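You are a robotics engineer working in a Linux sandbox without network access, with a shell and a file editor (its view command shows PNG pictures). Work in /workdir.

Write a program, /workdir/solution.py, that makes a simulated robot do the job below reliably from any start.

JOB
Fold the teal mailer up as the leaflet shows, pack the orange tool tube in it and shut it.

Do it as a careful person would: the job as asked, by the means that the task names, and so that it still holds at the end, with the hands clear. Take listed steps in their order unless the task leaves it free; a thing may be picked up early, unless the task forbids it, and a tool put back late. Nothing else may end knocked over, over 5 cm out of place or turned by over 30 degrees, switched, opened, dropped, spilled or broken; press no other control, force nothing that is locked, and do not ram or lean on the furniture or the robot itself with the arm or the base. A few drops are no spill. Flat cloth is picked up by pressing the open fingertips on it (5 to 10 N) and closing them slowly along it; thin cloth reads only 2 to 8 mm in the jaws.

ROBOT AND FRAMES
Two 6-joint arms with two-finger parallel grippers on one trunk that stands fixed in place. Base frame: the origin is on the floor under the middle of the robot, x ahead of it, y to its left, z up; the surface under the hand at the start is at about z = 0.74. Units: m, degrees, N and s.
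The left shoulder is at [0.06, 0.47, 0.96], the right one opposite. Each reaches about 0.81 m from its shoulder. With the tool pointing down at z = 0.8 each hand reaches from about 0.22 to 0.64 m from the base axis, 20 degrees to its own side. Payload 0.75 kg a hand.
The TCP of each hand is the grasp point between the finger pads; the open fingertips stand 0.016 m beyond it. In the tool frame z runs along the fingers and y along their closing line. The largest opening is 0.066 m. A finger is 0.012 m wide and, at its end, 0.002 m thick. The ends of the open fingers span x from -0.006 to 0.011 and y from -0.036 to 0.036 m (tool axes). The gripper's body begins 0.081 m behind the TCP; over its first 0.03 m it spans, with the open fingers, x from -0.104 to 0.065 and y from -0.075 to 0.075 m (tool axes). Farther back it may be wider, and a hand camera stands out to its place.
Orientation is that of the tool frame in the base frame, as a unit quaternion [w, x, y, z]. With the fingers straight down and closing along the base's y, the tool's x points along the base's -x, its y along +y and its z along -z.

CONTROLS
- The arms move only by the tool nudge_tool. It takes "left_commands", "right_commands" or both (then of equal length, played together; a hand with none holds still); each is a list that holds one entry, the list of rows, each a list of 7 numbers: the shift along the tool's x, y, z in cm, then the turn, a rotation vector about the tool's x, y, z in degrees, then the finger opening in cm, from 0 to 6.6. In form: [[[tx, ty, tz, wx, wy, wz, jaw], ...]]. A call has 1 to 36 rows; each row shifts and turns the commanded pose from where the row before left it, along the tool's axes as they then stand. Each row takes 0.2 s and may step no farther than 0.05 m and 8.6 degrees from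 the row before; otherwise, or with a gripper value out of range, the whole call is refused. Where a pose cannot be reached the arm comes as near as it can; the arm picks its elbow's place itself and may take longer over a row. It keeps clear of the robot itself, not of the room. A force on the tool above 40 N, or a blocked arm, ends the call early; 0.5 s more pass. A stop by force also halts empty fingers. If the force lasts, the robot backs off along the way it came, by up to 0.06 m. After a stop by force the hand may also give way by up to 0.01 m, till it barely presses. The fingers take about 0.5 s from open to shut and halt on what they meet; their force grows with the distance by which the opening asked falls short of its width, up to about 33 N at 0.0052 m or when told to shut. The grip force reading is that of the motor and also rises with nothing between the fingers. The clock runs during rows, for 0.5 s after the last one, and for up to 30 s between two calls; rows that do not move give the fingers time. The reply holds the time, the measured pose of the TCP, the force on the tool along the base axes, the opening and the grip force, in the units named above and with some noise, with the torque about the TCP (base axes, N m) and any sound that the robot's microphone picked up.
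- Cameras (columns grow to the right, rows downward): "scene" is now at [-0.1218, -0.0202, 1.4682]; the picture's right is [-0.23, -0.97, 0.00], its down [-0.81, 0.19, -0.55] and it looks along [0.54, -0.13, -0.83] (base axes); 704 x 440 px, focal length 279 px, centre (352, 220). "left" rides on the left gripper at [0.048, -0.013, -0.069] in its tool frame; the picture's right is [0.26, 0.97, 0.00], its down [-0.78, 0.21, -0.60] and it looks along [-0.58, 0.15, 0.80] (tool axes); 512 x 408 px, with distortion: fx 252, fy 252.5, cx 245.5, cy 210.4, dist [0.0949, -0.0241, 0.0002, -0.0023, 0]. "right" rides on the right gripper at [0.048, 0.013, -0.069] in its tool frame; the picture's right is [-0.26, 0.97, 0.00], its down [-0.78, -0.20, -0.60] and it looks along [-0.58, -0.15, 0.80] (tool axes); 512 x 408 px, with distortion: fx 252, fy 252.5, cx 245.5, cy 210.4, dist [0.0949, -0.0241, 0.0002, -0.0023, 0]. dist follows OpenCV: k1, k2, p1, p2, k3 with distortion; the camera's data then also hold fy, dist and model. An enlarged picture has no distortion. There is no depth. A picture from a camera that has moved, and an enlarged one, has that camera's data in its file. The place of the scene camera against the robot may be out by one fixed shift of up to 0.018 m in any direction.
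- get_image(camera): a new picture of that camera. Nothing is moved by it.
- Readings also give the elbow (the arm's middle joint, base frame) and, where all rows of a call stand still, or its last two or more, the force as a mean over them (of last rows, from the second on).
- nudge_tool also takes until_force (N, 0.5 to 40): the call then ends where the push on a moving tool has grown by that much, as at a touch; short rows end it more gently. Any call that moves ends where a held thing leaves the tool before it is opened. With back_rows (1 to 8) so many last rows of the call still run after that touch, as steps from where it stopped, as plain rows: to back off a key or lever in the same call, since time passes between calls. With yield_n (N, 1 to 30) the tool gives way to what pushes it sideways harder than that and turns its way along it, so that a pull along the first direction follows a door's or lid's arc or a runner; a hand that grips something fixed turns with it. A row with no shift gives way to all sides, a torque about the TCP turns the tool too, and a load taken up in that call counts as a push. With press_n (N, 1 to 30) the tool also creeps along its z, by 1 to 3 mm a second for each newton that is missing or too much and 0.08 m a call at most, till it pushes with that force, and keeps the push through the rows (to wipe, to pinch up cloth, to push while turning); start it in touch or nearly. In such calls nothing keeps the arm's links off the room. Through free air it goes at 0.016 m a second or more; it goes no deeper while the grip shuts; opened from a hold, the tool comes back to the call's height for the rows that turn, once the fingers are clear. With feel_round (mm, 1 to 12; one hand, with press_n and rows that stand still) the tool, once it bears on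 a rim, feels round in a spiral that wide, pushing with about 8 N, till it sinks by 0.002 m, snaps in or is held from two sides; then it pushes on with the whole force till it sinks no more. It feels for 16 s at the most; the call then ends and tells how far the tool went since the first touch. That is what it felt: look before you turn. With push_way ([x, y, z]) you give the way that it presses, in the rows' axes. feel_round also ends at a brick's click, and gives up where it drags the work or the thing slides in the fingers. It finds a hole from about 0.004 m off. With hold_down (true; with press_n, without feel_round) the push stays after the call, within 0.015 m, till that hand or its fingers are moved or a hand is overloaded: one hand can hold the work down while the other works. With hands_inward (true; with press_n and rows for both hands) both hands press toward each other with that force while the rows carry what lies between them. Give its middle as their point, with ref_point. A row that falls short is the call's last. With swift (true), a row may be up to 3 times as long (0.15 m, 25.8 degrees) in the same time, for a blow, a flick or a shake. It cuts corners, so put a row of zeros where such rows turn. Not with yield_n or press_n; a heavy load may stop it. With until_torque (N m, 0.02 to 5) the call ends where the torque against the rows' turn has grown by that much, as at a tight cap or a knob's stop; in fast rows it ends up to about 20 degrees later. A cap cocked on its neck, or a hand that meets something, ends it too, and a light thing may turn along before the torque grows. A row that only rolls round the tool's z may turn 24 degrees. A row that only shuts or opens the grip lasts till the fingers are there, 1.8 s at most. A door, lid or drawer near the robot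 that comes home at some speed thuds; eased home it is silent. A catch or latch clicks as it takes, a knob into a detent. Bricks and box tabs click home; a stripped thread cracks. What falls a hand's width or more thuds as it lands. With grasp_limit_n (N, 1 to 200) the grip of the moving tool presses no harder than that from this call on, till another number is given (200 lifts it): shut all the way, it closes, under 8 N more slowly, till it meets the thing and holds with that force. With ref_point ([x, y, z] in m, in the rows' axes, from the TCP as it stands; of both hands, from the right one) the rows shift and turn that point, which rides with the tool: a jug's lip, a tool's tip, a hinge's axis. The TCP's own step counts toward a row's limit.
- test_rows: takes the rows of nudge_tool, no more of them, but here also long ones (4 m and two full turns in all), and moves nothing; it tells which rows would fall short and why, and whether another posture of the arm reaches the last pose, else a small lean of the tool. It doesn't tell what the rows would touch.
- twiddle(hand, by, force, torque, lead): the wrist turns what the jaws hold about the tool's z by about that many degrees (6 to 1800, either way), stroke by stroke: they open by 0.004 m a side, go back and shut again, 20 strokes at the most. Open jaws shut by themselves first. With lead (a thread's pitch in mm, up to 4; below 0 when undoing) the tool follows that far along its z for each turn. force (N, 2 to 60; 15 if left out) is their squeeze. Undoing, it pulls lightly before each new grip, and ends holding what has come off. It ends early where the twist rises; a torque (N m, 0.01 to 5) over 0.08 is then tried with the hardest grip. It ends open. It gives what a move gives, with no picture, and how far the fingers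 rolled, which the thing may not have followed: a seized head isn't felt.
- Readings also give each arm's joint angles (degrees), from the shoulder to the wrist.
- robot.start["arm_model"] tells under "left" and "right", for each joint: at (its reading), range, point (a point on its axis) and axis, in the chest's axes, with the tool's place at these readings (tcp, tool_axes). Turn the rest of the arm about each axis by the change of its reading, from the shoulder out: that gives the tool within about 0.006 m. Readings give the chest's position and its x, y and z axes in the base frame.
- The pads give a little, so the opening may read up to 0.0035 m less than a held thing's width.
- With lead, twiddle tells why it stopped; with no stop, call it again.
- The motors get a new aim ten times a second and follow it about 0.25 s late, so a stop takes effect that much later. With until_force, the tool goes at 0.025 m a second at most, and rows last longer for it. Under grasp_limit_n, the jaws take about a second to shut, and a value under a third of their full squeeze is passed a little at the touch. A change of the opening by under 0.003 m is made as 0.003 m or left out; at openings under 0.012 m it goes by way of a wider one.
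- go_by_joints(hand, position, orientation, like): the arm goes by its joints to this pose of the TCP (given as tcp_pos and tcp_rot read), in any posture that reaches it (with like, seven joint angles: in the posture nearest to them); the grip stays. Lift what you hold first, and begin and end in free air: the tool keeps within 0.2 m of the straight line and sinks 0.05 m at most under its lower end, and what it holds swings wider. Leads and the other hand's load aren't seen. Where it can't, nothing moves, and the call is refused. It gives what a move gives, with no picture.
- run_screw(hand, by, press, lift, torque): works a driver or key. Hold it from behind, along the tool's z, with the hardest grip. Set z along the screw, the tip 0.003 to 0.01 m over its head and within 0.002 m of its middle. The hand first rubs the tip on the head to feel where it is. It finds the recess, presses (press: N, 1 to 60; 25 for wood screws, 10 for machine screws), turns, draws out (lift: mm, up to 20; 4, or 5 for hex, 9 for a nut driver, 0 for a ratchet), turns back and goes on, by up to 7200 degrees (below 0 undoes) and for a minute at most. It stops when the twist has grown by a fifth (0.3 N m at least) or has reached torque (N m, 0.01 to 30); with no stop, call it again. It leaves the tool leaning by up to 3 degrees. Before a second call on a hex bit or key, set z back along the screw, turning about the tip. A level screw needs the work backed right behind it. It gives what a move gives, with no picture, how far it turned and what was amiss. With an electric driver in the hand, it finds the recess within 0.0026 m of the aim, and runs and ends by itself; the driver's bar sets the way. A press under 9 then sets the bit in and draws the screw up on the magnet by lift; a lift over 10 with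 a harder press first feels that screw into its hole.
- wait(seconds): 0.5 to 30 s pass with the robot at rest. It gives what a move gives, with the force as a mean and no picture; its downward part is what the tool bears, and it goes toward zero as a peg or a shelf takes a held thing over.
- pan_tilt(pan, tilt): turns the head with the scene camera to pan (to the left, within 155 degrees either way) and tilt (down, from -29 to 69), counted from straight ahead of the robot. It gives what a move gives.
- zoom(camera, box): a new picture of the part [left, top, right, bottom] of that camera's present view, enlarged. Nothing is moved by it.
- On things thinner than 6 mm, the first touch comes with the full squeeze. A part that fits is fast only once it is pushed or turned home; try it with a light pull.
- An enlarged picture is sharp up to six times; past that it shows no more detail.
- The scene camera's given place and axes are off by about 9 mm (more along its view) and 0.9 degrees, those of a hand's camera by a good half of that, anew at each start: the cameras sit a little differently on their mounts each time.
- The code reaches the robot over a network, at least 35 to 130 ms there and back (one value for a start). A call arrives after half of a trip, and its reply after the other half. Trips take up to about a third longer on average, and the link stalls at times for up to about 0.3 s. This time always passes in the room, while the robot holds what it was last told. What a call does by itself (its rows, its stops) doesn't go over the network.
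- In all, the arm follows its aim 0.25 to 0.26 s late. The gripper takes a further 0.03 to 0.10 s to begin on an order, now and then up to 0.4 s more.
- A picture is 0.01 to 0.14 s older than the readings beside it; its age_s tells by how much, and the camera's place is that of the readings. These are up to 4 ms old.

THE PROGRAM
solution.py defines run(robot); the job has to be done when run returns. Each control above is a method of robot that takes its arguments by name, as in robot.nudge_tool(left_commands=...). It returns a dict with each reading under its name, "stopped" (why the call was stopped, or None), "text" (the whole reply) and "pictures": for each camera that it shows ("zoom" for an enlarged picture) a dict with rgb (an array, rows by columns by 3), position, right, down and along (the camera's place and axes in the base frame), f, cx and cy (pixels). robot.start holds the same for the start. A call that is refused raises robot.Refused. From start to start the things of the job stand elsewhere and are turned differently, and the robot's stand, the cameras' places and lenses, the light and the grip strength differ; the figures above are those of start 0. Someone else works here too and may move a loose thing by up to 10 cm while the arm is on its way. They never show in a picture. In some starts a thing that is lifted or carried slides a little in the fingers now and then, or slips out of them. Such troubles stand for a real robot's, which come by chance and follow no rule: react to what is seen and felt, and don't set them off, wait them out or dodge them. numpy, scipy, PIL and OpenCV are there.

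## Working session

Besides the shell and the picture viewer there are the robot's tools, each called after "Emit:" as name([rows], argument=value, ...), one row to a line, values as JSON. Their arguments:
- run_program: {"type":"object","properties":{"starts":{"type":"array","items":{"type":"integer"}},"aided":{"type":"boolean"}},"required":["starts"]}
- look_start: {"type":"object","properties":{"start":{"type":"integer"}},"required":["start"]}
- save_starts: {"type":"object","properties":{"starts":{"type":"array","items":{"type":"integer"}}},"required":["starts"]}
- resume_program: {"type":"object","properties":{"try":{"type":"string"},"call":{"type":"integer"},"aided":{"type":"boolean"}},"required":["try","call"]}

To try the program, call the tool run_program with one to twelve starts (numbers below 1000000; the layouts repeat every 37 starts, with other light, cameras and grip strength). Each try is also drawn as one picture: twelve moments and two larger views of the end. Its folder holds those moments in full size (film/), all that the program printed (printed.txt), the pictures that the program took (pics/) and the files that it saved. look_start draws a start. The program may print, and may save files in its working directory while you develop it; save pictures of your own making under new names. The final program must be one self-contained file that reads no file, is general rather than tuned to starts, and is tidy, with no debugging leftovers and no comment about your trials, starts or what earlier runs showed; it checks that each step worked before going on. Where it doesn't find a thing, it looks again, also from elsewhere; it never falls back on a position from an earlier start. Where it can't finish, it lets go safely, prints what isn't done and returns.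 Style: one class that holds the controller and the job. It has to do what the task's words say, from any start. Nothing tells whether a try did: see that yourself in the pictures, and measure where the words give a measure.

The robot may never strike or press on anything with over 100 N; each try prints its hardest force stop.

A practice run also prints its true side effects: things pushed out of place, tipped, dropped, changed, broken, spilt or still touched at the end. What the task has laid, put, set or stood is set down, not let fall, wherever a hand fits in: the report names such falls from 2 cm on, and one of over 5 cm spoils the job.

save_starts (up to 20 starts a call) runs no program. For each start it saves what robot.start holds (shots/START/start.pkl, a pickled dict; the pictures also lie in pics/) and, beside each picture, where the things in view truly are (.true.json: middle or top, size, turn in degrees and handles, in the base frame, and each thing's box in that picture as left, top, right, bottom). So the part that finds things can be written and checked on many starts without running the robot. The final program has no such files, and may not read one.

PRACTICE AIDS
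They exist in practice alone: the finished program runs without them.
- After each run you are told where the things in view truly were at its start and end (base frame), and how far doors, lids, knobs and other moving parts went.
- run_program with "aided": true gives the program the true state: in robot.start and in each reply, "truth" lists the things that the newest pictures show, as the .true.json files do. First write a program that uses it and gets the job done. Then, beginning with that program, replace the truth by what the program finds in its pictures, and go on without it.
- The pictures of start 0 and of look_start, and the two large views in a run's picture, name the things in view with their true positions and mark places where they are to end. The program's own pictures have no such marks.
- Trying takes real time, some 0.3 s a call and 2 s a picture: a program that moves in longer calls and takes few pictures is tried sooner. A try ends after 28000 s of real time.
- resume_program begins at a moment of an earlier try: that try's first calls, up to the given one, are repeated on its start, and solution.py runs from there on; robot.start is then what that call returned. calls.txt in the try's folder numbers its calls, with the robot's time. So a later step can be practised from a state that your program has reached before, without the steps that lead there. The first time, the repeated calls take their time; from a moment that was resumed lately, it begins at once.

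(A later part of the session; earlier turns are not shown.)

View /workdir/m.png

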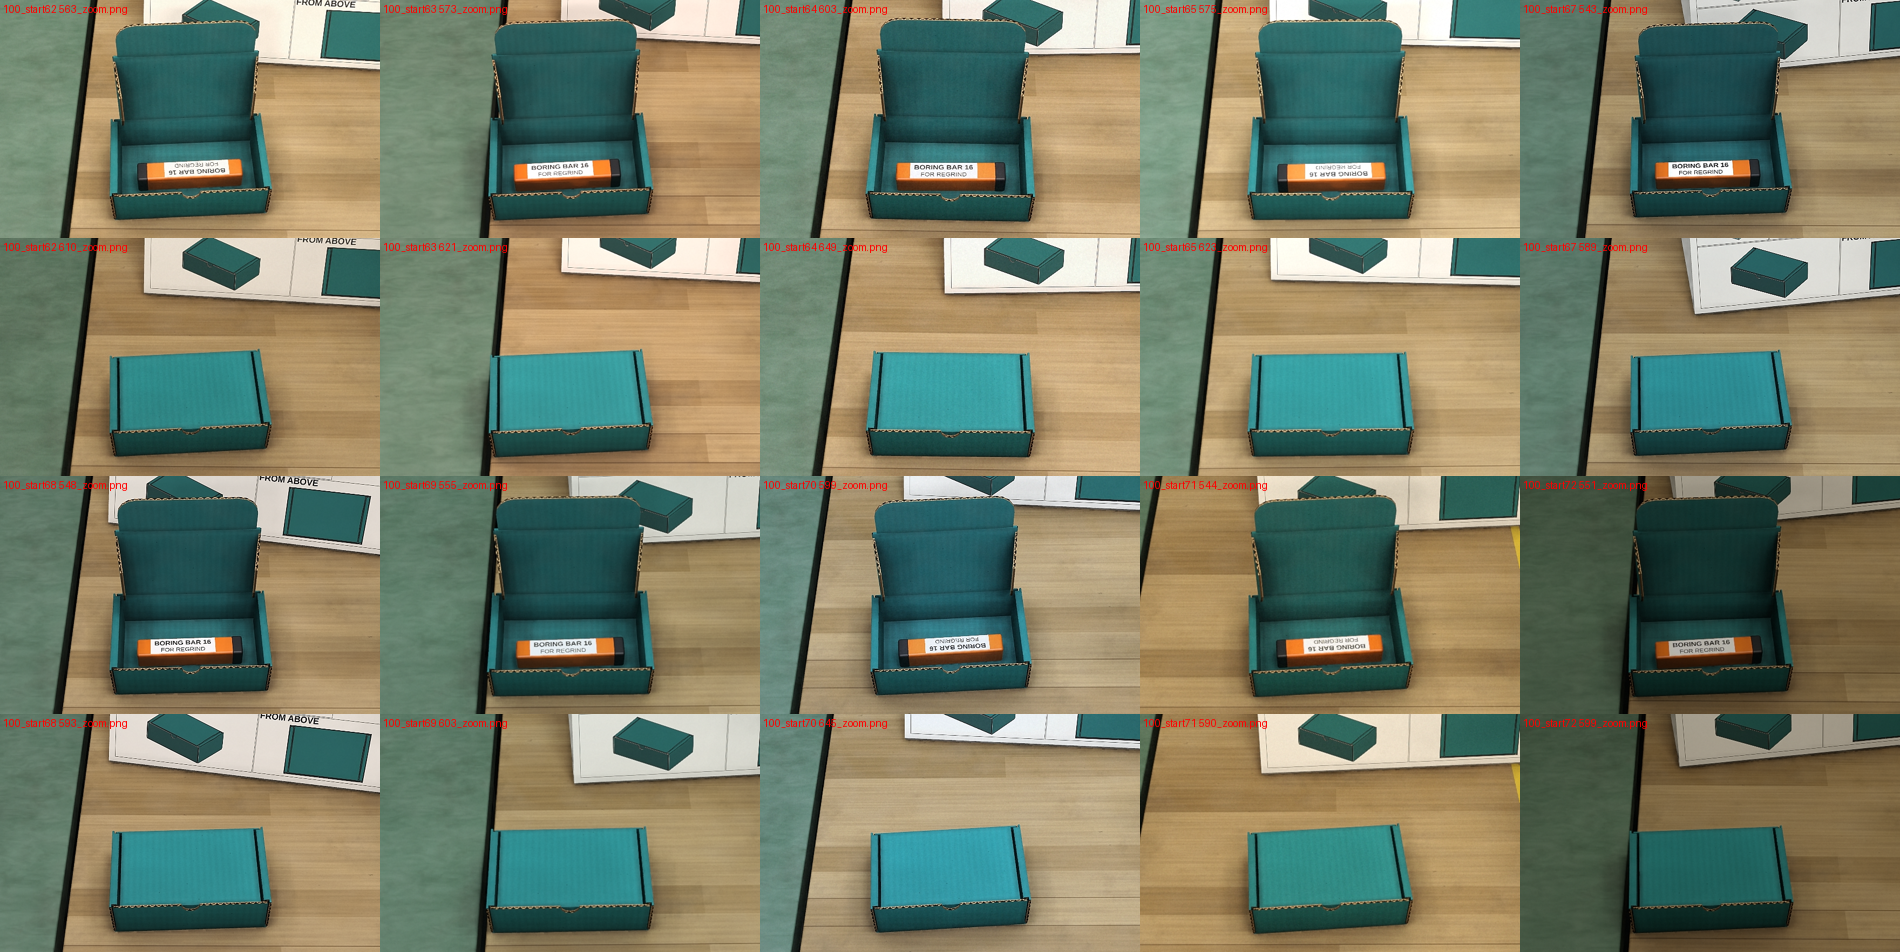

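```bash
cd /workdir && cat runs/100_start64/printed.txt; awk '{printf "%s:%s:%s ", $1,$2,substr($4,1,5)} NR==175{exit}' runs/100_start64/calls.txt; echo; echo; awk '{printf "%s:%s:%s ", $1,$2,substr($4,1,5)} NR==110{exit}' runs/100_start63/calls.txt
```

```text
While trying to raise the back wall: stopped in row 5 (right hand): the force on the tool passed its limit at 40 N (the readings are from after the stop); the commanded pose is now the measured one
The mailer is folded, packed and shut.
1:2.1:go_by 2:3.5:go_by 3:4.7:pan_t 4:4.7:get_i 5:4.8:get_i 6:5.4:zoom 7:7.2:go_by 8:8.8:go_by 9:11.2:nudge 10:11.2:get_i 11:11.4:get_i 12:16.8:nudge 13:16.8:get_i 14:17.1:get_i 15:21.6:nudge 16:21.7:get_i 17:21.9:get_i 18:26.3:nudge 19:26.3:zoom 20:27.7:zoom 21:27.9:zoom 22:28.6:zoom 23:31.9:go_by 24:35.7:nudge 25:35.8:zoom 26:38.2:nudge 27:40.6:nudge 28:41.7:nudge 29:42.7:nudge 30:46.9:nudge 31:47.9:nudge 32:49.0:nudge 33:51.2:nudge 34:53.4:nudge 35:53.4:zoom 36:53.6:zoom 37:58.4:go_by 38:61.7:go_by 39:65.0:nudge 40:65.1:zoom 41:66.6:nudge 42:68.0:nudge 43:68.9:nudge 44:73.5:nudge 45:73.6:zoom 46:75.0:nudge 47:75.1:zoom 48:76.1:nudge 49:77.5:nudge 50:80.6:nudge 51:80.7:zoom 52:80.9:zoom 53:81.7:zoom 54:83.5:go_by 55:85.4:go_by 56:87.8:nudge 57:87.8:get_i 58:88.1:get_i 59:93.5:nudge 60:93.5:get_i 61:93.9:get_i 62:98.5:nudge 63:98.6:get_i 64:98.8:get_i 65:103.8:nudge 66:103.9:get_i 67:104.1:get_i 68:110.5:nudge 69:110.5:get_i 70:110.8:get_i 71:113.9:nudge 72:114.0:get_i 73:114.2:get_i 74:116.6:nudge 75:121.1:go_by 76:125.7:go_by 77:127.6:nudge 78:127.7:get_i 79:128.0:get_i 80:130.9:nudge 81:131.0:get_i 82:131.2:get_i 83:137.4:nudge 84:137.4:get_i 85:137.7:get_i 86:140.2:nudge 87:140.3:zoom 88:144.4:zoom 89:144.6:zoom 90:148.6:go_by 91:152.3:nudge 92:152.4:zoom 93:153.9:nudge 94:155.3:nudge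 95:156.7:nudge 96:156.8:zoom 97:160.1:go_by 98:163.5:nudge 99:165.1:nudge 100:166.5:nudge 101:168.7:nudge 102:171.5:nudge 103:173.7:nudge 104:177.2:nudge 105:177.3:zoom 106:178.4:zoom 107:180.0:go_by 108:183.8:nudge 109:183.8:zoom 110:185.3:nudge 111:186.7:nudge 112:188.1:nudge 113:188.1:zoom 114:189.0:go_by 115:192.4:nudge 116:194.0:nudge 117:195.6:nudge 118:199.1:nudge 119:200.3:nudge 120:203.1:nudge 121:203.2:zoom 122:206.7:go_by 123:209.9:nudge 124:212.6:nudge 125:215.8:nudge 126:217.4:nudge 127:219.3:nudge 128:220.7:nudge 129:222.5:nudge 130:224.3:nudge 131:225.4:nudge 132:226.4:nudge 133:227.4:nudge 134:228.7:nudge 135:231.3:nudge 136:233.8:nudge 137:235.2:nudge 138:237.7:nudge 139:240.1:nudge 140:243.3:nudge 141:243.4:zoom 142:246.1:go_by 143:249.9:nudge 144:251.6:nudge 145:254.2:nudge 146:254.3:zoom 147:255.8:nudge 148:255.8:zoom 149:256.0:get_i 150:256.3:zoom 151:257.8:nudge 152:257.9:zoom 153:258.0:get_i 154:258.3:zoom 155:260.4:nudge 156:264.4:nudge 157:266.4:nudge 158:266.5:zoom 159:268.6:nudge 160:268.6:zoom 161:270.8:nudge 162:270.8:zoom 163:272.9:nudge 164:272.9:zoom 165:276.0:nudge 166:278.2:nudge 167:280.0:nudge 168:280.0:zoom 169:281.4:zoom 170:284.9:go_by 171:286.9:go_by 172:290.1:nudge 173:290.2:zoom 174:291.7:nudge 175:293.1:nudge 

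1:2.3:go_by 2:3.4:go_by 3:4.8:pan_t 4:5.0:get_i 5:5.2:get_i 6:5.8:zoom 7:7.8:go_by 8:9.5:go_by 9:11.9:nudge 10:12.1:get_i 11:12.4:get_i 12:17.8:nudge 13:17.9:get_i 14:18.3:get_i 15:22.9:nudge 16:23.0:get_i 17:23.3:get_i 18:27.7:nudge 19:27.9:zoom 20:29.4:zoom 21:29.6:zoom 22:30.5:zoom 23:33.8:go_by 24:38.0:nudge 25:38.2:zoom 26:39.0:zoom 27:41.6:nudge 28:43.8:nudge 29:46.0:nudge 30:50.1:nudge 31:50.3:zoom 32:50.5:zoom 33:51.4:zoom 34:53.2:go_by 35:57.1:nudge 36:57.2:zoom 37:59.8:nudge 38:62.2:nudge 39:63.5:nudge 40:64.5:nudge 41:66.9:nudge 42:69.8:nudge 43:72.0:nudge 44:73.8:nudge 45:74.0:zoom 46:74.2:zoom 47:76.1:go_by 48:79.8:nudge 49:79.9:zoom 50:82.5:nudge 51:85.0:nudge 52:86.2:nudge 53:87.3:nudge 54:90.8:nudge 55:91.9:nudge 56:93.2:nudge 57:95.5:nudge 58:97.7:nudge 59:97.8:zoom 60:98.1:zoom 61:103.3:go_by 62:106.5:go_by 63:110.8:nudge 64:110.9:zoom 65:112.5:nudge 66:114.0:nudge 67:115.1:nudge 68:121.3:nudge 69:121.5:zoom 70:123.5:nudge 71:123.6:zoom 72:124.6:nudge 73:126.0:nudge 74:129.7:nudge 75:129.9:zoom 76:130.2:zoom 77:131.1:zoom 78:132.9:go_by 79:135.1:go_by 80:137.7:nudge 81:137.8:get_i 82:138.2:get_i 83:143.7:nudge 84:143.8:get_i 85:144.3:get_i 86:149.0:nudge 87:149.2:get_i 88:149.5:get_i 89:154.6:nudge 90:154.8:get_i 91:155.2:get_i 92:161.7:nudge 93:161.9:get_i 94:162.2:get_i 95:165.2:nudge 96:165.3:get_i 97:165.7:get_i 98:168.3:nudge 99:173.2:go_by 100:177.9:go_by 101:180.0:nudge 102:180.2:get_i 103:180.5:get_i 104:183.6:nudge 105:183.7:get_i 106:184.0:get_i 107:190.2:nudge 108:190.4:get_i 109:190.6:get_i 110:193.2:nudge 
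```

```bash
cd /workdir && python3 pv.py 4 0.62 100_start64:96,105,109,113 100_start63:25,26,32,36,46,49,60,64
```

```text
(no output)
```

View /workdir/m.png

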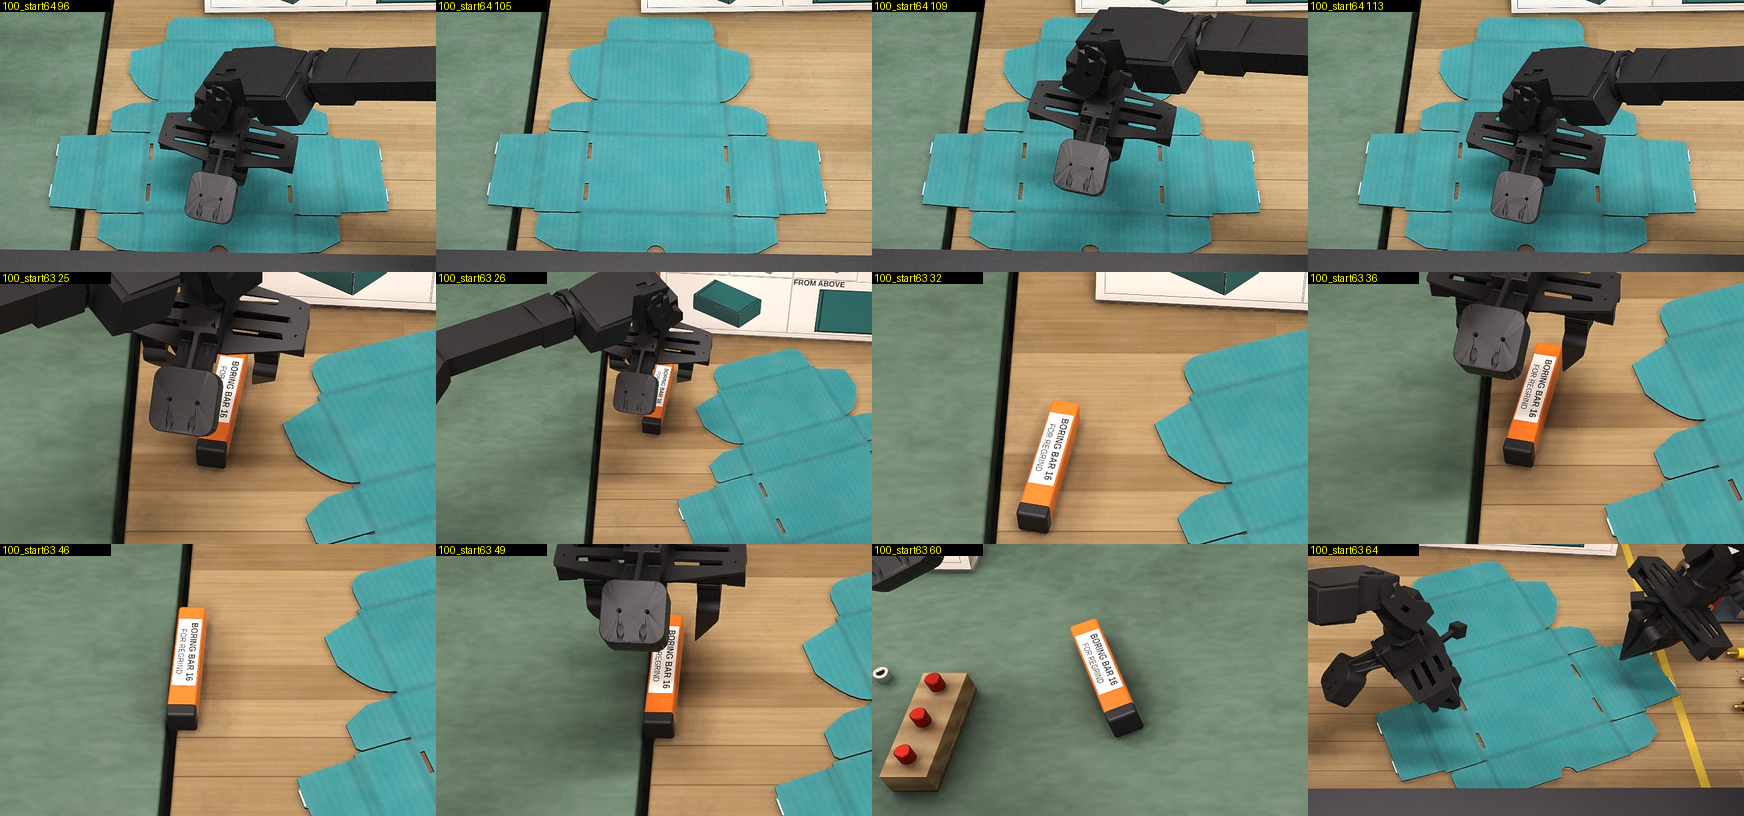

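Emit:
run_program(starts=[185,186,187,188,189,190,191,192,193,194,195,196], aided=false)

```text
start 185: the program ran to its end; ended at 948 s after 536 calls; force stops 0; side effects: none; picture: runs/101_start185/film.png
truly, at the start (base frame, m): teal mailer middle [0.336, -0.045, 0.741], turned -96.0 degrees; orange tool tube middle [0.52, 0.147, 0.753], turned -12.0 degrees; teal mailer inside top [0.34, -0.046, 0.743], turned -96.0 degrees; teal mailer right back ear middle [0.405, -0.168, 0.741], turned to 0.0 degrees (shut 90.0, open 0.0); teal mailer right wall top middle [0.32, -0.194, 0.741], turned to 0.0 degrees (shut 90.0, open 0.0); teal mailer right outer wall middle [0.323, -0.165, 0.741], turned to -0.0 degrees (shut 90.0, open 0.0); teal mailer right inner wall middle [0.317, -0.224, 0.741], turned to 0.0 degrees (shut 90.0, open 0.0); teal mailer right lid wing middle [0.49, -0.164, 0.741], turned to 0.0 degrees (shut 90.0, open 0.0); teal mailer right front ear middle [0.242, -0.151, 0.741], turned to -0.0 degrees (shut 90.0, open 0.0); teal mailer back wall middle [0.419, -0.054, 0.741], turned to -0.0 degrees (shut 90.0, open 0.0); teal mailer left inner wall middle [0.355, 0.133, 0.741], turned to 0.0 degrees (shut 90.0, open 0.0); teal mailer left wall top middle [0.352, 0.104, 0.741], turned to 0.0 degrees (shut 90.0, open 0.0); teal mailer left outer wall middle [0.349, 0.074, 0.741], turned to -0.0 degrees (shut 90.0, open 0.0); teal mailer left front ear middle [0.267, 0.077, 0.741], turned to -0.0 degrees (shut 90.0, open 0.0); teal mailer lid middle [0.499, -0.063, 0.741], turned to -0.0 degrees (shut 90.0, open 0.0); teal mailer front wall middle [0.254, -0.037, 0.741], turned to 0.0 degrees (shut 90.0, open 0.0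)
truly, at the end (base frame, m): teal mailer middle [0.394, 0.016, 0.741], turned -89.0 degrees; teal mailer inside top [0.398, 0.016, 0.743], turned -89.0 degrees; teal mailer left wall top middle [0.392, 0.106, 0.794], turned to 93.4 degrees (shut 90.0, open 0.0); teal mailer left back ear middle [0.424, 0.107, 0.766], turned to 89.5 degrees (shut 90.0, open 0.0); teal mailer left outer wall middle [0.392, 0.109, 0.768], turned to 89.5 degrees (shut 90.0, open 0.0); teal mailer left inner wall middle [0.393, 0.102, 0.768], turned to 85.8 degrees (shut 90.0, open 0.0); teal mailer left lid wing middle [0.393, 0.095, 0.773], turned to 98.1 degrees (shut 90.0, open 0.0); teal mailer left front ear middle [0.36, 0.105, 0.767], turned to 89.5 degrees (shut 90.0, open 0.0); teal mailer right wall top middle [0.396, -0.074, 0.794], turned to 92.7 degrees (shut 90.0, open 0.0); yellow hose plug middle [0.474, -0.439, 0.747], turned 0.0 degrees; teal mailer right outer wall middle [0.397, -0.078, 0.768], turned to 89.5 degrees (shut 90.0, open 0.0); red hose plug middle [0.384, -0.419, 0.747], turned 0.0 degrees; blue hose plug middle [0.429, -0.444, 0.747], turned 0.0 degrees; teal mailer right lid wing middle [0.397, -0.063, 0.773], turned to 98.3 degrees (shut 90.0, open 0.0); teal mailer right inner wall middle [0.396, -0.071, 0.768], turned to 86.5 degrees (shut 90.0, open 0.0); teal mailer right front ear middle [0.364, -0.075, 0.767], turned to 89.5 degrees (shut 90.0, open 0.0)
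truly, parts that move: teal mailer right back ear turns from 90 (shut) to 0 (open) degrees: 0 at the start, -33.8 to 172 on the way, 89.5 at the end; teal mailer right wall top turns from 90 (shut) to 0 (open) degrees: 0 at the start, -0.3 to 99.2 on the way, 92.7 at the end; teal mailer right outer wall turns from 90 (shut) to 0 (open) degrees: -0 at the start, -0.1 to 90.5 on the way, 89.5 at the end; teal mailer right inner wall turns from 90 (shut) to 0 (open) degrees: 0 at the start, 0 to 112.8 on the way, 86.5 at the end; teal mailer right lid wing turns from 90 (shut) to 0 (open) degrees: 0 at the start, -2.5 to 172 on the way, 98.3 at the end; teal mailer right front ear turns from 90 (shut) to 0 (open) degrees: -0 at the start, -42.9 to 172 on the way, 89.5 at the end; teal mailer back wall turns from 90 (shut) to 0 (open) degrees: -0 at the start, -0 to 149.6 on the way, 90.9 at the end; teal mailer left inner wall turns from 90 (shut) to 0 (open) degrees: 0 at the start, -1.5 to 109.6 on the way, 85.8 at the end
The mailer is folded, packed and shut.

start 186: the program ran to its end; ended at 1024 s after 571 calls; force stops 0; side effects: none; picture: runs/101_start186/film.png
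truly, at the start (base frame, m): teal mailer middle [0.359, -0.016, 0.741], turned -93.0 degrees; orange tool tube middle [0.469, 0.235, 0.753], turned -21.0 degrees; teal mailer inside top [0.363, -0.017, 0.743], turned -93.0 degrees; teal mailer left inner wall middle [0.368, 0.163, 0.741], turned to 0.0 degrees (shut 90.0, open 0.0); teal mailer left wall top middle [0.366, 0.133, 0.741], turned to 0.0 degrees (shut 90.0, open 0.0); teal mailer right front ear middle [0.272, -0.127, 0.741], turned to -0.0 degrees (shut 90.0, open 0.0); teal mailer front wall middle [0.277, -0.012, 0.741], turned to 0.0 degrees (shut 90.0, open 0.0); teal mailer left outer wall middle [0.365, 0.103, 0.741], turned to -0.0 degrees (shut 90.0, open 0.0); teal mailer left back ear middle [0.446, 0.094, 0.741], turned to 0.0 degrees (shut 90.0, open 0.0); teal mailer right outer wall middle [0.353, -0.136, 0.741], turned to -0.0 degrees (shut 90.0, open 0.0); teal mailer right wall top middle [0.352, -0.166, 0.741], turned to 0.0 degrees (shut 90.0, open 0.0); teal mailer right inner wall middle [0.35, -0.195, 0.741], turned to 0.0 degrees (shut 90.0, open 0.0); teal mailer left front ear middle [0.283, 0.102, 0.741], turned to -0.0 degrees (shut 90.0, open 0.0); teal mailer left lid wing middle [0.53, 0.077, 0.741], turned to 0.0 degrees (shut 90.0, open 0.0); teal mailer right back ear middle [0.435, -0.135, 0.741], turned to 0.0 degrees (shut 90.0, open 0.0); teal mailer back wall middle [0.442, -0.021, 0.741], turned to -0.0 degrees (shut 90.0, open 0.0)
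truly, at the end (base frame, m): teal mailer middle [0.381, 0.036, 0.741], turned -86.0 degrees; teal mailer inside top [0.385, 0.036, 0.743], turned -86.0 degrees; teal mailer left wall top middle [0.375, 0.126, 0.795], turned to 88.8 degrees (shut 90.0, open 0.0); yellow hose plug middle [0.375, -0.339, 0.747], turned 0.0 degrees; teal mailer left back ear middle [0.406, 0.128, 0.766], turned to 89.5 degrees (shut 90.0, open 0.0); teal mailer left outer wall middle [0.374, 0.129, 0.768], turned to 89.5 degrees (shut 90.0, open 0.0); teal mailer left inner wall middle [0.375, 0.122, 0.769], turned to 90.4 degrees (shut 90.0, open 0.0); teal mailer left lid wing middle [0.375, 0.115, 0.773], turned to 97.9 degrees (shut 90.0, open 0.0); blue hose plug middle [0.33, -0.344, 0.747], turned 0.0 degrees; teal mailer right wall top middle [0.388, -0.054, 0.794], turned to 93.3 degrees (shut 90.0, open 0.0); teal mailer left front ear middle [0.343, 0.123, 0.767], turned to 89.5 degrees (shut 90.0, open 0.0); red hose plug middle [0.285, -0.319, 0.747], turned 0.0 degrees; teal mailer right outer wall middle [0.388, -0.058, 0.768], turned to 89.5 degrees (shut 90.0, open 0.0); teal mailer right inner wall middle [0.387, -0.051, 0.768], turned to 85.9 degrees (shut 90.0, open 0.0); teal mailer right lid wing middle [0.387, -0.043, 0.773], turned to 98.3 degrees (shut 90.0, open 0.0); teal mailer right front ear middle [0.356, -0.057, 0.767], turned to 89.5 degrees (shut 90.0, open 0.0)
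truly, parts that move: teal mailer left inner wall turns from 90 (shut) to 0 (open) degrees: 0 at the start, -1.5 to 113.5 on the way, 90.4 at the end; teal mailer left wall top turns from 90 (shut) to 0 (open) degrees: 0 at the start, -0.3 to 99 on the way, 88.8 at the end; teal mailer right front ear turns from 90 (shut) to 0 (open) degrees: -0 at the start, -58.7 to 172 on the way, 89.5 at the end; teal mailer front wall turns from 90 (shut) to 0 (open) degrees: 0 at the start, 0 to 156.6 on the way, 89.4 at the end; teal mailer left outer wall turns from 90 (shut) to 0 (open) degrees: -0 at the start, -0.1 to 90.5 on the way, 89.5 at the end; teal mailer left back ear turns from 90 (shut) to 0 (open) degrees: 0 at the start, -30 to 172 on the way, 89.5 at the end; teal mailer right outer wall turns from 90 (shut) to 0 (open) degrees: -0 at the start, -0.1 to 90.6 on the way, 89.5 at the end; teal mailer right wall top turns from 90 (shut) to 0 (open) degrees: 0 at the start, -0.3 to 99.2 on the way, 93.3 at the end
The mailer is folded, packed and shut.

start 187: the program ran to its end; ended at 972 s after 541 calls; force stops 0; side effects: none; picture: runs/101_start187/film.png
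truly, at the start (base frame, m): teal mailer middle [0.255, -0.02, 0.742], turned -112.0 degrees; orange tool tube middle [0.431, 0.123, 0.755], turned 177.0 degrees; teal mailer inside top [0.258, -0.022, 0.743], turned -112.0 degrees; teal mailer left inner wall middle [0.321, 0.146, 0.742], turned to 0.0 degrees (shut 90.0, open 0.0); teal mailer back wall middle [0.332, -0.051, 0.742], turned to 0.0 degrees (shut 90.0, open 0.0); teal mailer right back ear middle [0.288, -0.157, 0.741], turned to 0.0 degrees (shut 90.0, open 0.0); teal mailer right outer wall middle [0.21, -0.132, 0.742], turned to -0.0 degrees (shut 90.0, open 0.0); teal mailer left wall top middle [0.31, 0.119, 0.742], turned to -0.0 degrees (shut 90.0, open 0.0); teal mailer right wall top middle [0.199, -0.159, 0.742], turned to -0.0 degrees (shut 90.0, open 0.0); teal mailer left outer wall middle [0.299, 0.091, 0.742], turned to -0.0 degrees (shut 90.0, open 0.0); teal mailer right lid wing middle [0.371, -0.175, 0.741], turned to 0.0 degrees (shut 90.0, open 0.0); teal mailer lid middle [0.407, -0.081, 0.742], turned to -0.0 degrees (shut 90.0, open 0.0); teal mailer right inner wall middle [0.188, -0.187, 0.742], turned to -0.0 degrees (shut 90.0, open 0.0); teal mailer front wall middle [0.178, 0.011, 0.742], turned to -0.0 degrees (shut 90.0, open 0.0); teal mailer left back ear middle [0.373, 0.056, 0.742], turned to 0.0 degrees (shut 90.0, open 0.0); teal mailer left front ear middle [0.221, 0.117, 0.742], turned to -0.0 degrees (shut 90.0, open 0.0)
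truly, at the end (base frame, m): teal mailer middle [0.399, 0.02, 0.741], turned -86.0 degrees; teal mailer inside top [0.403, 0.021, 0.743], turned -86.0 degrees; teal mailer left wall top middle [0.393, 0.11, 0.795], turned to 88.8 degrees (shut 90.0, open 0.0); teal mailer left back ear middle [0.424, 0.112, 0.766], turned to 89.5 degrees (shut 90.0, open 0.0); teal mailer left outer wall middle [0.393, 0.114, 0.768], turned to 89.5 degrees (shut 90.0, open 0.0); teal mailer left inner wall middle [0.393, 0.107, 0.769], turned to 90.4 degrees (shut 90.0, open 0.0); teal mailer left lid wing middle [0.394, 0.099, 0.773], turned to 98.2 degrees (shut 90.0, open 0.0); teal mailer right wall top middle [0.405, -0.07, 0.794], turned to 93.1 degrees (shut 90.0, open 0.0); teal mailer left front ear middle [0.361, 0.108, 0.767], turned to 89.5 degrees (shut 90.0, open 0.0); leaflet middle [0.675, -0.082, 0.873], turned -84.0 degrees; teal mailer right back ear middle [0.436, -0.068, 0.766], turned to 89.5 degrees (shut 90.0, open 0.0); teal mailer right outer wall middle [0.405, -0.073, 0.768], turned to 89.5 degrees (shut 90.0, open 0.0); teal mailer right inner wall middle [0.404, -0.066, 0.768], turned to 86.1 degrees (shut 90.0, open 0.0); teal mailer right lid wing middle [0.404, -0.059, 0.773], turned to 98.3 degrees (shut 90.0, open 0.0); yellow hose plug middle [0.375, -0.439, 0.747], turned 0.0 degrees; teal mailer right front ear middle [0.373, -0.072, 0.767], turned to 89.5 degrees (shut 90.0, open 0.0)
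truly, parts that move: teal mailer left inner wall turns from 90 (shut) to 0 (open) degrees: 0 at the start, -0.3 to 112.3 on the way, 90.4 at the end; teal mailer back wall turns from 90 (shut) to 0 (open) degrees: 0 at the start, 0 to 148.9 on the way, 91.2 at the end; teal mailer right back ear turns from 90 (shut) to 0 (open) degrees: 0 at the start, -31.2 to 172 on the way, 89.5 at the end; teal mailer right outer wall turns from 90 (shut) to 0 (open) degrees: -0 at the start, -0 to 90.5 on the way, 89.5 at the end; teal mailer left wall top turns from 90 (shut) to 0 (open) degrees: -0 at the start, -0.4 to 98.4 on the way, 88.8 at the end; teal mailer right wall top turns from 90 (shut) to 0 (open) degrees: -0 at the start, -0.3 to 99.4 on the way, 93.1 at the end; teal mailer left outer wall turns from 90 (shut) to 0 (open) degrees: -0 at the start, -0 to 90.7 on the way, 89.5 at the end; teal mailer right lid wing turns from 90 (shut) to 0 (open) degrees: 0 at the start, -2 to 172 on the way, 98.3 at the end
The mailer is folded, packed and shut.

start 188: the program ran to its end; ended at 1008 s after 566 calls; force stops 0; side effects: none; picture: runs/101_start188/film.png
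truly, at the start (base frame, m): teal mailer middle [0.289, 0.02, 0.742], turned -70.0 degrees; orange tool tube middle [0.508, 0.075, 0.756], turned -139.0 degrees; teal mailer inside top [0.293, 0.022, 0.743], turned -70.0 degrees; teal mailer right outer wall middle [0.331, -0.092, 0.742], turned to 0.0 degrees (shut 90.0, open 0.0); teal mailer right wall top middle [0.341, -0.121, 0.742], turned to -0.0 degrees (shut 90.0, open 0.0); teal mailer right back ear middle [0.406, -0.059, 0.742], turned to 0.0 degrees (shut 90.0, open 0.0); teal mailer right inner wall middle [0.351, -0.148, 0.742], turned to -0.0 degrees (shut 90.0, open 0.0); teal mailer right front ear middle [0.252, -0.116, 0.741], turned to 0.0 degrees (shut 90.0, open 0.0); teal mailer left lid wing middle [0.41, 0.172, 0.742], turned to 0.0 degrees (shut 90.0, open 0.0); teal mailer left back ear middle [0.327, 0.156, 0.742], turned to 0.0 degrees (shut 90.0, open 0.0); teal mailer back wall middle [0.368, 0.049, 0.742], turned to -0.0 degrees (shut 90.0, open 0.0); teal mailer front wall middle [0.212, -0.008, 0.742], turned to 0.0 degrees (shut 90.0, open 0.0); teal mailer right lid wing middle [0.48, -0.018, 0.742], turned to 0.0 degrees (shut 90.0, open 0.0); teal mailer left wall top middle [0.238, 0.161, 0.742], turned to -0.0 degrees (shut 90.0, open 0.0); teal mailer left outer wall middle [0.248, 0.133, 0.742], turned to -0.0 degrees (shut 90.0, open 0.0); teal mailer lid middle [0.444, 0.077, 0.741], turned to -0.0 degrees (shut 90.0, open 0.0)
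truly, at the end (base frame, m): teal mailer middle [0.389, -0.002, 0.741], turned -88.0 degrees; orange tool tube middle [0.385, -0.003, 0.756], turned -88.0 degrees; teal mailer inside top [0.393, -0.002, 0.743], turned -88.0 degrees; teal mailer right wall top middle [0.392, -0.093, 0.794], turned to 93.2 degrees (shut 90.0, open 0.0); pin block middle [0.428, 0.535, 0.752], turned -90.0 degrees; teal mailer left wall top middle [0.387, 0.088, 0.794], turned to 91.5 degrees (shut 90.0, open 0.0); teal mailer left back ear middle [0.418, 0.089, 0.766], turned to 89.5 degrees (shut 90.0, open 0.0); teal mailer right outer wall middle [0.392, -0.096, 0.768], turned to 89.5 degrees (shut 90.0, open 0.0); teal mailer left outer wall middle [0.387, 0.091, 0.768], turned to 89.5 degrees (shut 90.0, open 0.0); teal mailer right lid wing middle [0.392, -0.082, 0.773], turned to 98.1 degrees (shut 90.0, open 0.0); teal mailer right inner wall middle [0.392, -0.089, 0.768], turned to 86.0 degrees (shut 90.0, open 0.0); teal mailer left inner wall middle [0.387, 0.084, 0.768], turned to 87.7 degrees (shut 90.0, open 0.0); teal mailer left lid wing middle [0.387, 0.077, 0.773], turned to 98.1 degrees (shut 90.0, open 0.0); teal mailer right front ear middle [0.36, -0.094, 0.767], turned to 89.5 degrees (shut 90.0, open 0.0); teal mailer left front ear middle [0.355, 0.087, 0.767], turned to 89.5 degrees (shut 90.0, open 0.0); leaflet middle [0.745, -0.141, 0.873], turned -89.0 degrees
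truly, parts that move: teal mailer right outer wall turns from 90 (shut) to 0 (open) degrees: 0 at the start, -0.1 to 90.5 on the way, 89.5 at the end; teal mailer right wall top turns from 90 (shut) to 0 (open) degrees: -0 at the start, -0.4 to 99.4 on the way, 93.2 at the end; teal mailer right back ear turns from 90 (shut) to 0 (open) degrees: 0 at the start, -31.8 to 172 on the way, 89.5 at the end; teal mailer right inner wall turns from 90 (shut) to 0 (open) degrees: -0 at the start, -0.5 to 112.8 on the way, 86 at the end; teal mailer right front ear turns from 90 (shut) to 0 (open) degrees: 0 at the start, -55.6 to 172 on the way, 89.5 at the end; teal mailer left lid wing turns from 90 (shut) to 0 (open) degrees: 0 at the start, -4.2 to 172 on the way, 98.1 at the end; teal mailer left back ear turns from 90 (shut) to 0 (open) degrees: 0 at the start, -31.9 to 172 on the way, 89.5 at the end; teal mailer back wall turns from 90 (shut) to 0 (open) degrees: -0 at the start, -0 to 149 on the way, 91 at the end
The mailer is folded, packed and shut.

start 189: the program ran to its end; ended at 971 s after 541 calls; force stops 0; side effects: none; picture: runs/101_start189/film.png
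truly, at the start (base frame, m): teal mailer middle [0.338, -0.158, 0.741], turned -99.0 degrees; orange tool tube middle [0.588, 0.007, 0.753], turned 170.0 degrees; teal mailer inside top [0.342, -0.159, 0.743], turned -99.0 degrees; teal mailer left inner wall middle [0.367, 0.019, 0.741], turned to 0.0 degrees (shut 90.0, open 0.0); teal mailer left wall top middle [0.362, -0.01, 0.741], turned to 0.0 degrees (shut 90.0, open 0.0); teal mailer left outer wall middle [0.357, -0.039, 0.741], turned to -0.0 degrees (shut 90.0, open 0.0); teal mailer left front ear middle [0.276, -0.032, 0.741], turned to -0.0 degrees (shut 90.0, open 0.0); teal mailer right back ear middle [0.401, -0.284, 0.741], turned to 0.0 degrees (shut 90.0, open 0.0); teal mailer left back ear middle [0.437, -0.058, 0.741], turned to 0.0 degrees (shut 90.0, open 0.0); teal mailer right inner wall middle [0.31, -0.335, 0.741], turned to 0.0 degrees (shut 90.0, open 0.0); teal mailer right wall top middle [0.315, -0.306, 0.741], turned to 0.0 degrees (shut 90.0, open 0.0); teal mailer right lid wing middle [0.486, -0.284, 0.741], turned to 0.0 degrees (shut 90.0, open 0.0); teal mailer right outer wall middle [0.319, -0.276, 0.741], turned to -0.0 degrees (shut 90.0, open 0.0); red hose plug middle [0.384, -0.519, 0.747], turned 0.0 degrees; blue hose plug middle [0.429, -0.544, 0.747], turned 0.0 degrees; teal mailer left lid wing middle [0.518, -0.084, 0.741], turned to 0.0 degrees (shut 90.0, open 0.0)
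truly, at the end (base frame, m): teal mailer middle [0.398, -0.005, 0.741], turned -88.0 degrees; orange tool tube middle [0.392, -0.004, 0.756], turned 92.0 degrees; teal mailer inside top [0.402, -0.005, 0.743], turned -88.0 degrees; pin block middle [0.478, 0.485, 0.752], turned -90.0 degrees; teal mailer left wall top middle [0.395, 0.086, 0.794], turned to 92.9 degrees (shut 90.0, open 0.0); teal mailer right wall top middle [0.4, -0.095, 0.794], turned to 91.0 degrees (shut 90.0, open 0.0); teal mailer left back ear middle [0.426, 0.086, 0.766], turned to 89.5 degrees (shut 90.0, open 0.0); teal mailer left outer wall middle [0.395, 0.089, 0.768], turned to 89.5 degrees (shut 90.0, open 0.0); teal mailer left inner wall middle [0.395, 0.082, 0.768], turned to 86.4 degrees (shut 90.0, open 0.0); teal mailer left lid wing middle [0.395, 0.075, 0.773], turned to 98.2 degrees (shut 90.0, open 0.0); teal mailer right back ear middle [0.432, -0.094, 0.766], turned to 89.5 degrees (shut 90.0, open 0.0); teal mailer right outer wall middle [0.401, -0.098, 0.768], turned to 89.5 degrees (shut 90.0, open 0.0); teal mailer left front ear middle [0.363, 0.084, 0.767], turned to 89.5 degrees (shut 90.0, open 0.0); teal mailer right lid wing middle [0.4, -0.084, 0.773], turned to 97.9 degrees (shut 90.0, open 0.0); teal mailer right inner wall middle [0.4, -0.091, 0.768], turned to 88.2 degrees (shut 90.0, open 0.0); teal mailer right front ear middle [0.368, -0.096, 0.767], turned to 89.5 degrees (shut 90.0, open 0.0)
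truly, parts that move: teal mailer left inner wall turns from 90 (shut) to 0 (open) degrees: 0 at the start, -0.1 to 114.3 on the way, 86.4 at the end; teal mailer left wall top turns from 90 (shut) to 0 (open) degrees: 0 at the start, -0.3 to 98.3 on the way, 92.9 at the end; teal mailer left outer wall turns from 90 (shut) to 0 (open) degrees: -0 at the start, -0.1 to 90.6 on the way, 89.5 at the end; teal mailer left front ear turns from 90 (shut) to 0 (open) degrees: -0 at the start, -43.7 to 172 on the way, 89.5 at the end; teal mailer right back ear turns from 90 (shut) to 0 (open) degrees: 0 at the start, -27.8 to 172 on the way, 89.5 at the end; teal mailer left back ear turns from 90 (shut) to 0 (open) degrees: 0 at the start, -27.8 to 172 on the way, 89.5 at the end; teal mailer right inner wall turns from 90 (shut) to 0 (open) degrees: 0 at the start, 0 to 109.5 on the way, 88.2 at the end; teal mailer right wall top turns from 90 (shut) to 0 (open) degrees: 0 at the start, -0.3 to 99.4 on the way, 91 at the end
The mailer is folded, packed and shut.

start 190: the program ran to its end; ended at 1070 s after 598 calls; force stops 0; side effects: none; picture: runs/101_start190/film.png
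truly, at the start (base frame, m): teal mailer middle [0.279, -0.017, 0.742], turned -78.0 degrees; orange tool tube middle [0.539, 0.054, 0.756], turned -9.0 degrees; teal mailer inside top [0.283, -0.016, 0.743], turned -78.0 degrees; teal mailer left lid wing middle [0.42, 0.116, 0.742], turned to 0.0 degrees (shut 90.0, open 0.0); teal mailer left back ear middle [0.335, 0.112, 0.742], turned to -0.0 degrees (shut 90.0, open 0.0); teal mailer right outer wall middle [0.304, -0.135, 0.742], turned to -0.0 degrees (shut 90.0, open 0.0); teal mailer right wall top middle [0.31, -0.164, 0.742], turned to -0.0 degrees (shut 90.0, open 0.0); teal mailer right inner wall middle [0.316, -0.192, 0.742], turned to -0.0 degrees (shut 90.0, open 0.0); teal mailer right back ear middle [0.383, -0.112, 0.742], turned to -0.0 degrees (shut 90.0, open 0.0); teal mailer left inner wall middle [0.241, 0.158, 0.742], turned to 0.0 degrees (shut 90.0, open 0.0); teal mailer left wall top middle [0.247, 0.129, 0.742], turned to -0.0 degrees (shut 90.0, open 0.0); teal mailer right front ear middle [0.223, -0.146, 0.742], turned to -0.0 degrees (shut 90.0, open 0.0); teal mailer lid middle [0.44, 0.017, 0.742], turned to 0.0 degrees (shut 90.0, open 0.0); teal mailer left outer wall middle [0.254, 0.1, 0.742], turned to -0.0 degrees (shut 90.0, open 0.0); teal mailer tuck flap middle [0.516, 0.034, 0.741], turned to -0.1 degrees (shut 90.0, open 0.0); teal mailer back wall middle [0.36, 0.0, 0.742], turned to 0.0 degrees (shut 90.0, open 0.0)
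truly, at the end (base frame, m): teal mailer middle [0.393, -0.004, 0.741], turned -87.0 degrees; teal mailer inside top [0.397, -0.004, 0.743], turned -87.0 degrees; pin block middle [0.428, 0.535, 0.752], turned -90.0 degrees; teal mailer right wall top middle [0.398, -0.094, 0.794], turned to 93.3 degrees (shut 90.0, open 0.0); teal mailer left wall top middle [0.389, 0.086, 0.794], turned to 92.9 degrees (shut 90.0, open 0.0); teal mailer left back ear middle [0.42, 0.087, 0.766], turned to 89.5 degrees (shut 90.0, open 0.0); leaflet middle [0.743, -0.194, 0.873], turned -92.0 degrees; teal mailer right outer wall middle [0.398, -0.098, 0.768], turned to 89.5 degrees (shut 90.0, open 0.0); teal mailer left outer wall middle [0.388, 0.089, 0.768], turned to 89.5 degrees (shut 90.0, open 0.0); teal mailer right lid wing middle [0.397, -0.083, 0.773], turned to 98.0 degrees (shut 90.0, open 0.0); teal mailer right inner wall middle [0.397, -0.09, 0.768], turned to 85.9 degrees (shut 90.0, open 0.0); teal mailer left inner wall middle [0.389, 0.082, 0.768], turned to 86.3 degrees (shut 90.0, open 0.0); teal mailer left lid wing middle [0.389, 0.075, 0.773], turned to 98.0 degrees (shut 90.0, open 0.0); teal mailer right front ear middle [0.366, -0.096, 0.767], turned to 89.5 degrees (shut 90.0, open 0.0); teal mailer left front ear middle [0.357, 0.084, 0.767], turned to 89.5 degrees (shut 90.0, open 0.0); yellow hose plug middle [0.424, -0.489, 0.747], turned 0.0 degrees
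truly, parts that move: teal mailer left lid wing turns from 90 (shut) to 0 (open) degrees: 0 at the start, -6.3 to 172 on the way, 98 at the end; teal mailer left back ear turns from 90 (shut) to 0 (open) degrees: -0 at the start, -35 to 172 on the way, 89.5 at the end; teal mailer right outer wall turns from 90 (shut) to 0 (open) degrees: -0 at the start, -0.1 to 90.5 on the way, 89.5 at the end; teal mailer right wall top turns from 90 (shut) to 0 (open) degrees: -0 at the start, -0.6 to 99.3 on the way, 93.3 at the end; teal mailer right inner wall turns from 90 (shut) to 0 (open) degrees: -0 at the start, -0.8 to 115.8 on the way, 85.9 at the end; teal mailer right back ear turns from 90 (shut) to 0 (open) degrees: -0 at the start, -35 to 172 on the way, 89.5 at the end; teal mailer left inner wall turns from 90 (shut) to 0 (open) degrees: 0 at the start, 0 to 108.8 on the way, 86.3 at the end; teal mailer left wall top turns from 90 (shut) to 0 (open) degrees: -0 at the start, -0.2 to 98.7 on the way, 92.9 at the end
While trying to pack the tube: the tube is not in the jaws
While trying to put the tube aside: the tube may have been moved
While trying to put the tube aside: the tube is not in the jaws
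The mailer is folded, packed and shut.

start 191: the program ran to its end; ended at 944 s after 535 calls; force stops 0; side effects: none; picture: runs/101_start191/film.png
truly, at the start (base frame, m): teal mailer middle [0.254, -0.051, 0.741], turned -104.0 degrees; orange tool tube middle [0.438, 0.139, 0.753], turned -35.0 degrees; teal mailer inside top [0.258, -0.052, 0.743], turned -104.0 degrees; teal mailer left inner wall middle [0.297, 0.122, 0.741], turned to 0.0 degrees (shut 90.0, open 0.0); teal mailer left wall top middle [0.29, 0.094, 0.741], turned to 0.0 degrees (shut 90.0, open 0.0); teal mailer left back ear middle [0.361, 0.04, 0.741], turned to 0.0 degrees (shut 90.0, open 0.0); teal mailer left outer wall middle [0.283, 0.065, 0.741], turned to -0.0 degrees (shut 90.0, open 0.0); teal mailer left lid wing middle [0.439, 0.007, 0.741], turned to 0.0 degrees (shut 90.0, open 0.0); teal mailer right back ear middle [0.306, -0.182, 0.741], turned to 0.0 degrees (shut 90.0, open 0.0); teal mailer right lid wing middle [0.391, -0.19, 0.741], turned to 0.0 degrees (shut 90.0, open 0.0); teal mailer right outer wall middle [0.225, -0.168, 0.741], turned to -0.0 degrees (shut 90.0, open 0.0); teal mailer right wall top middle [0.218, -0.197, 0.741], turned to 0.0 degrees (shut 90.0, open 0.0); teal mailer back wall middle [0.335, -0.072, 0.741], turned to -0.0 degrees (shut 90.0, open 0.0); teal mailer right inner wall middle [0.211, -0.225, 0.741], turned to 0.0 degrees (shut 90.0, open 0.0); teal mailer lid middle [0.414, -0.091, 0.741], turned to -0.0 degrees (shut 90.0, open 0.0); teal mailer tuck flap middle [0.489, -0.11, 0.741], turned to -0.0 degrees (shut 90.0, open 0.0)
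truly, at the end (base frame, m): teal mailer middle [0.398, 0.02, 0.741], turned -87.0 degrees; teal mailer inside top [0.402, 0.021, 0.743], turned -87.0 degrees; teal mailer left wall top middle [0.393, 0.11, 0.794], turned to 92.8 degrees (shut 90.0, open 0.0); teal mailer right wall top middle [0.404, -0.07, 0.794], turned to 93.3 degrees (shut 90.0, open 0.0); teal mailer left back ear middle [0.424, 0.112, 0.766], turned to 89.5 degrees (shut 90.0, open 0.0); teal mailer left outer wall middle [0.393, 0.114, 0.768], turned to 89.5 degrees (shut 90.0, open 0.0); teal mailer left inner wall middle [0.393, 0.107, 0.768], turned to 86.5 degrees (shut 90.0, open 0.0); teal mailer right back ear middle [0.435, -0.068, 0.766], turned to 89.5 degrees (shut 90.0, open 0.0); teal mailer left lid wing middle [0.394, 0.1, 0.773], turned to 98.1 degrees (shut 90.0, open 0.0); teal mailer right outer wall middle [0.404, -0.073, 0.768], turned to 89.5 degrees (shut 90.0, open 0.0); leaflet middle [0.705, -0.09, 0.873], turned -85.0 degrees; teal mailer right lid wing middle [0.403, -0.059, 0.773], turned to 98.3 degrees (shut 90.0, open 0.0); teal mailer right inner wall middle [0.404, -0.066, 0.768], turned to 85.9 degrees (shut 90.0, open 0.0); teal mailer left front ear middle [0.361, 0.108, 0.767], turned to 89.5 degrees (shut 90.0, open 0.0); teal mailer right front ear middle [0.372, -0.072, 0.767], turned to 89.5 degrees (shut 90.0, open 0.0); yellow hose plug middle [0.375, -0.439, 0.747], turned 0.0 degrees
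truly, parts that move: teal mailer left inner wall turns from 90 (shut) to 0 (open) degrees: 0 at the start, -0.3 to 114.5 on the way, 86.5 at the end; teal mailer left wall top turns from 90 (shut) to 0 (open) degrees: 0 at the start, -0.3 to 97.4 on the way, 92.8 at the end; teal mailer left back ear turns from 90 (shut) to 0 (open) degrees: 0 at the start, -31.3 to 172 on the way, 89.5 at the end; teal mailer left outer wall turns from 90 (shut) to 0 (open) degrees: -0 at the start, -0.1 to 90.6 on the way, 89.5 at the end; teal mailer left lid wing turns from 90 (shut) to 0 (open) degrees: 0 at the start, -2.9 to 172 on the way, 98.1 at the end; teal mailer right back ear turns from 90 (shut) to 0 (open) degrees: 0 at the start, -31.2 to 172 on the way, 89.5 at the end; teal mailer right lid wing turns from 90 (shut) to 0 (open) degrees: 0 at the start, -2.1 to 172 on the way, 98.3 at the end; teal mailer right outer wall turns from 90 (shut) to 0 (open) degrees: -0 at the start, -0.2 to 90.5 on the way, 89.5 at the end
The mailer is folded, packed and shut.

start 192: the program ran to its end; ended at 1016 s after 586 calls; force stops 0; side effects: none; picture: runs/101_start192/film.png
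truly, at the start (base frame, m): teal mailer middle [0.402, -0.082, 0.741], turned -127.0 degrees; orange tool tube middle [0.518, 0.199, 0.753], turned 27.0 degrees; teal mailer inside top [0.405, -0.084, 0.743], turned -127.0 degrees; teal mailer right outer wall middle [0.33, -0.178, 0.741], turned to -0.0 degrees (shut 90.0, open 0.0); teal mailer right wall top middle [0.312, -0.202, 0.741], turned to 0.0 degrees (shut 90.0, open 0.0); teal mailer right front ear middle [0.268, -0.125, 0.741], turned to -0.0 degrees (shut 90.0, open 0.0); teal mailer right inner wall middle [0.294, -0.225, 0.741], turned to 0.0 degrees (shut 90.0, open 0.0); teal mailer left front ear middle [0.405, 0.059, 0.741], turned to -0.0 degrees (shut 90.0, open 0.0); teal mailer right back ear middle [0.398, -0.223, 0.741], turned to 0.0 degrees (shut 90.0, open 0.0); teal mailer front wall middle [0.336, -0.032, 0.741], turned to 0.0 degrees (shut 90.0, open 0.0); teal mailer back wall middle [0.468, -0.132, 0.741], turned to -0.0 degrees (shut 90.0, open 0.0); teal mailer left outer wall middle [0.474, 0.014, 0.741], turned to -0.0 degrees (shut 90.0, open 0.0); teal mailer left wall top middle [0.492, 0.038, 0.741], turned to 0.0 degrees (shut 90.0, open 0.0); teal mailer left inner wall middle [0.509, 0.062, 0.741], turned to 0.0 degrees (shut 90.0, open 0.0); teal mailer right lid wing middle [0.474, -0.262, 0.741], turned to 0.0 degrees (shut 90.0, open 0.0); red hose plug middle [0.334, -0.369, 0.747], turned 0.0 degrees
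truly, at the end (base frame, m): teal mailer middle [0.396, 0.002, 0.741], turned -86.0 degrees; teal mailer inside top [0.4, 0.003, 0.743], turned -86.0 degrees; teal mailer right wall top middle [0.403, -0.088, 0.794], turned to 93.5 degrees (shut 90.0, open 0.0); teal mailer left wall top middle [0.39, 0.092, 0.794], turned to 93.1 degrees (shut 90.0, open 0.0); yellow hose plug middle [0.424, -0.389, 0.747], turned 0.0 degrees; teal mailer right outer wall middle [0.403, -0.091, 0.768], turned to 89.5 degrees (shut 90.0, open 0.0); teal mailer right lid wing middle [0.402, -0.077, 0.773], turned to 97.8 degrees (shut 90.0, open 0.0); teal mailer right inner wall middle [0.403, -0.084, 0.768], turned to 85.7 degrees (shut 90.0, open 0.0); teal mailer left back ear middle [0.421, 0.095, 0.766], turned to 89.5 degrees (shut 90.0, open 0.0); blue hose plug middle [0.379, -0.394, 0.747], turned 0.0 degrees; teal mailer right front ear middle [0.371, -0.09, 0.767], turned to 89.5 degrees (shut 90.0, open 0.0); teal mailer left outer wall middle [0.389, 0.096, 0.768], turned to 89.5 degrees (shut 90.0, open 0.0); red hose plug middle [0.334, -0.369, 0.747], turned 0.0 degrees; teal mailer left inner wall middle [0.39, 0.089, 0.768], turned to 86.1 degrees (shut 90.0, open 0.0); teal mailer left lid wing middle [0.391, 0.082, 0.773], turned to 98.1 degrees (shut 90.0, open 0.0); teal mailer left front ear middle [0.358, 0.09, 0.767], turned to 89.5 degrees (shut 90.0, open 0.0)
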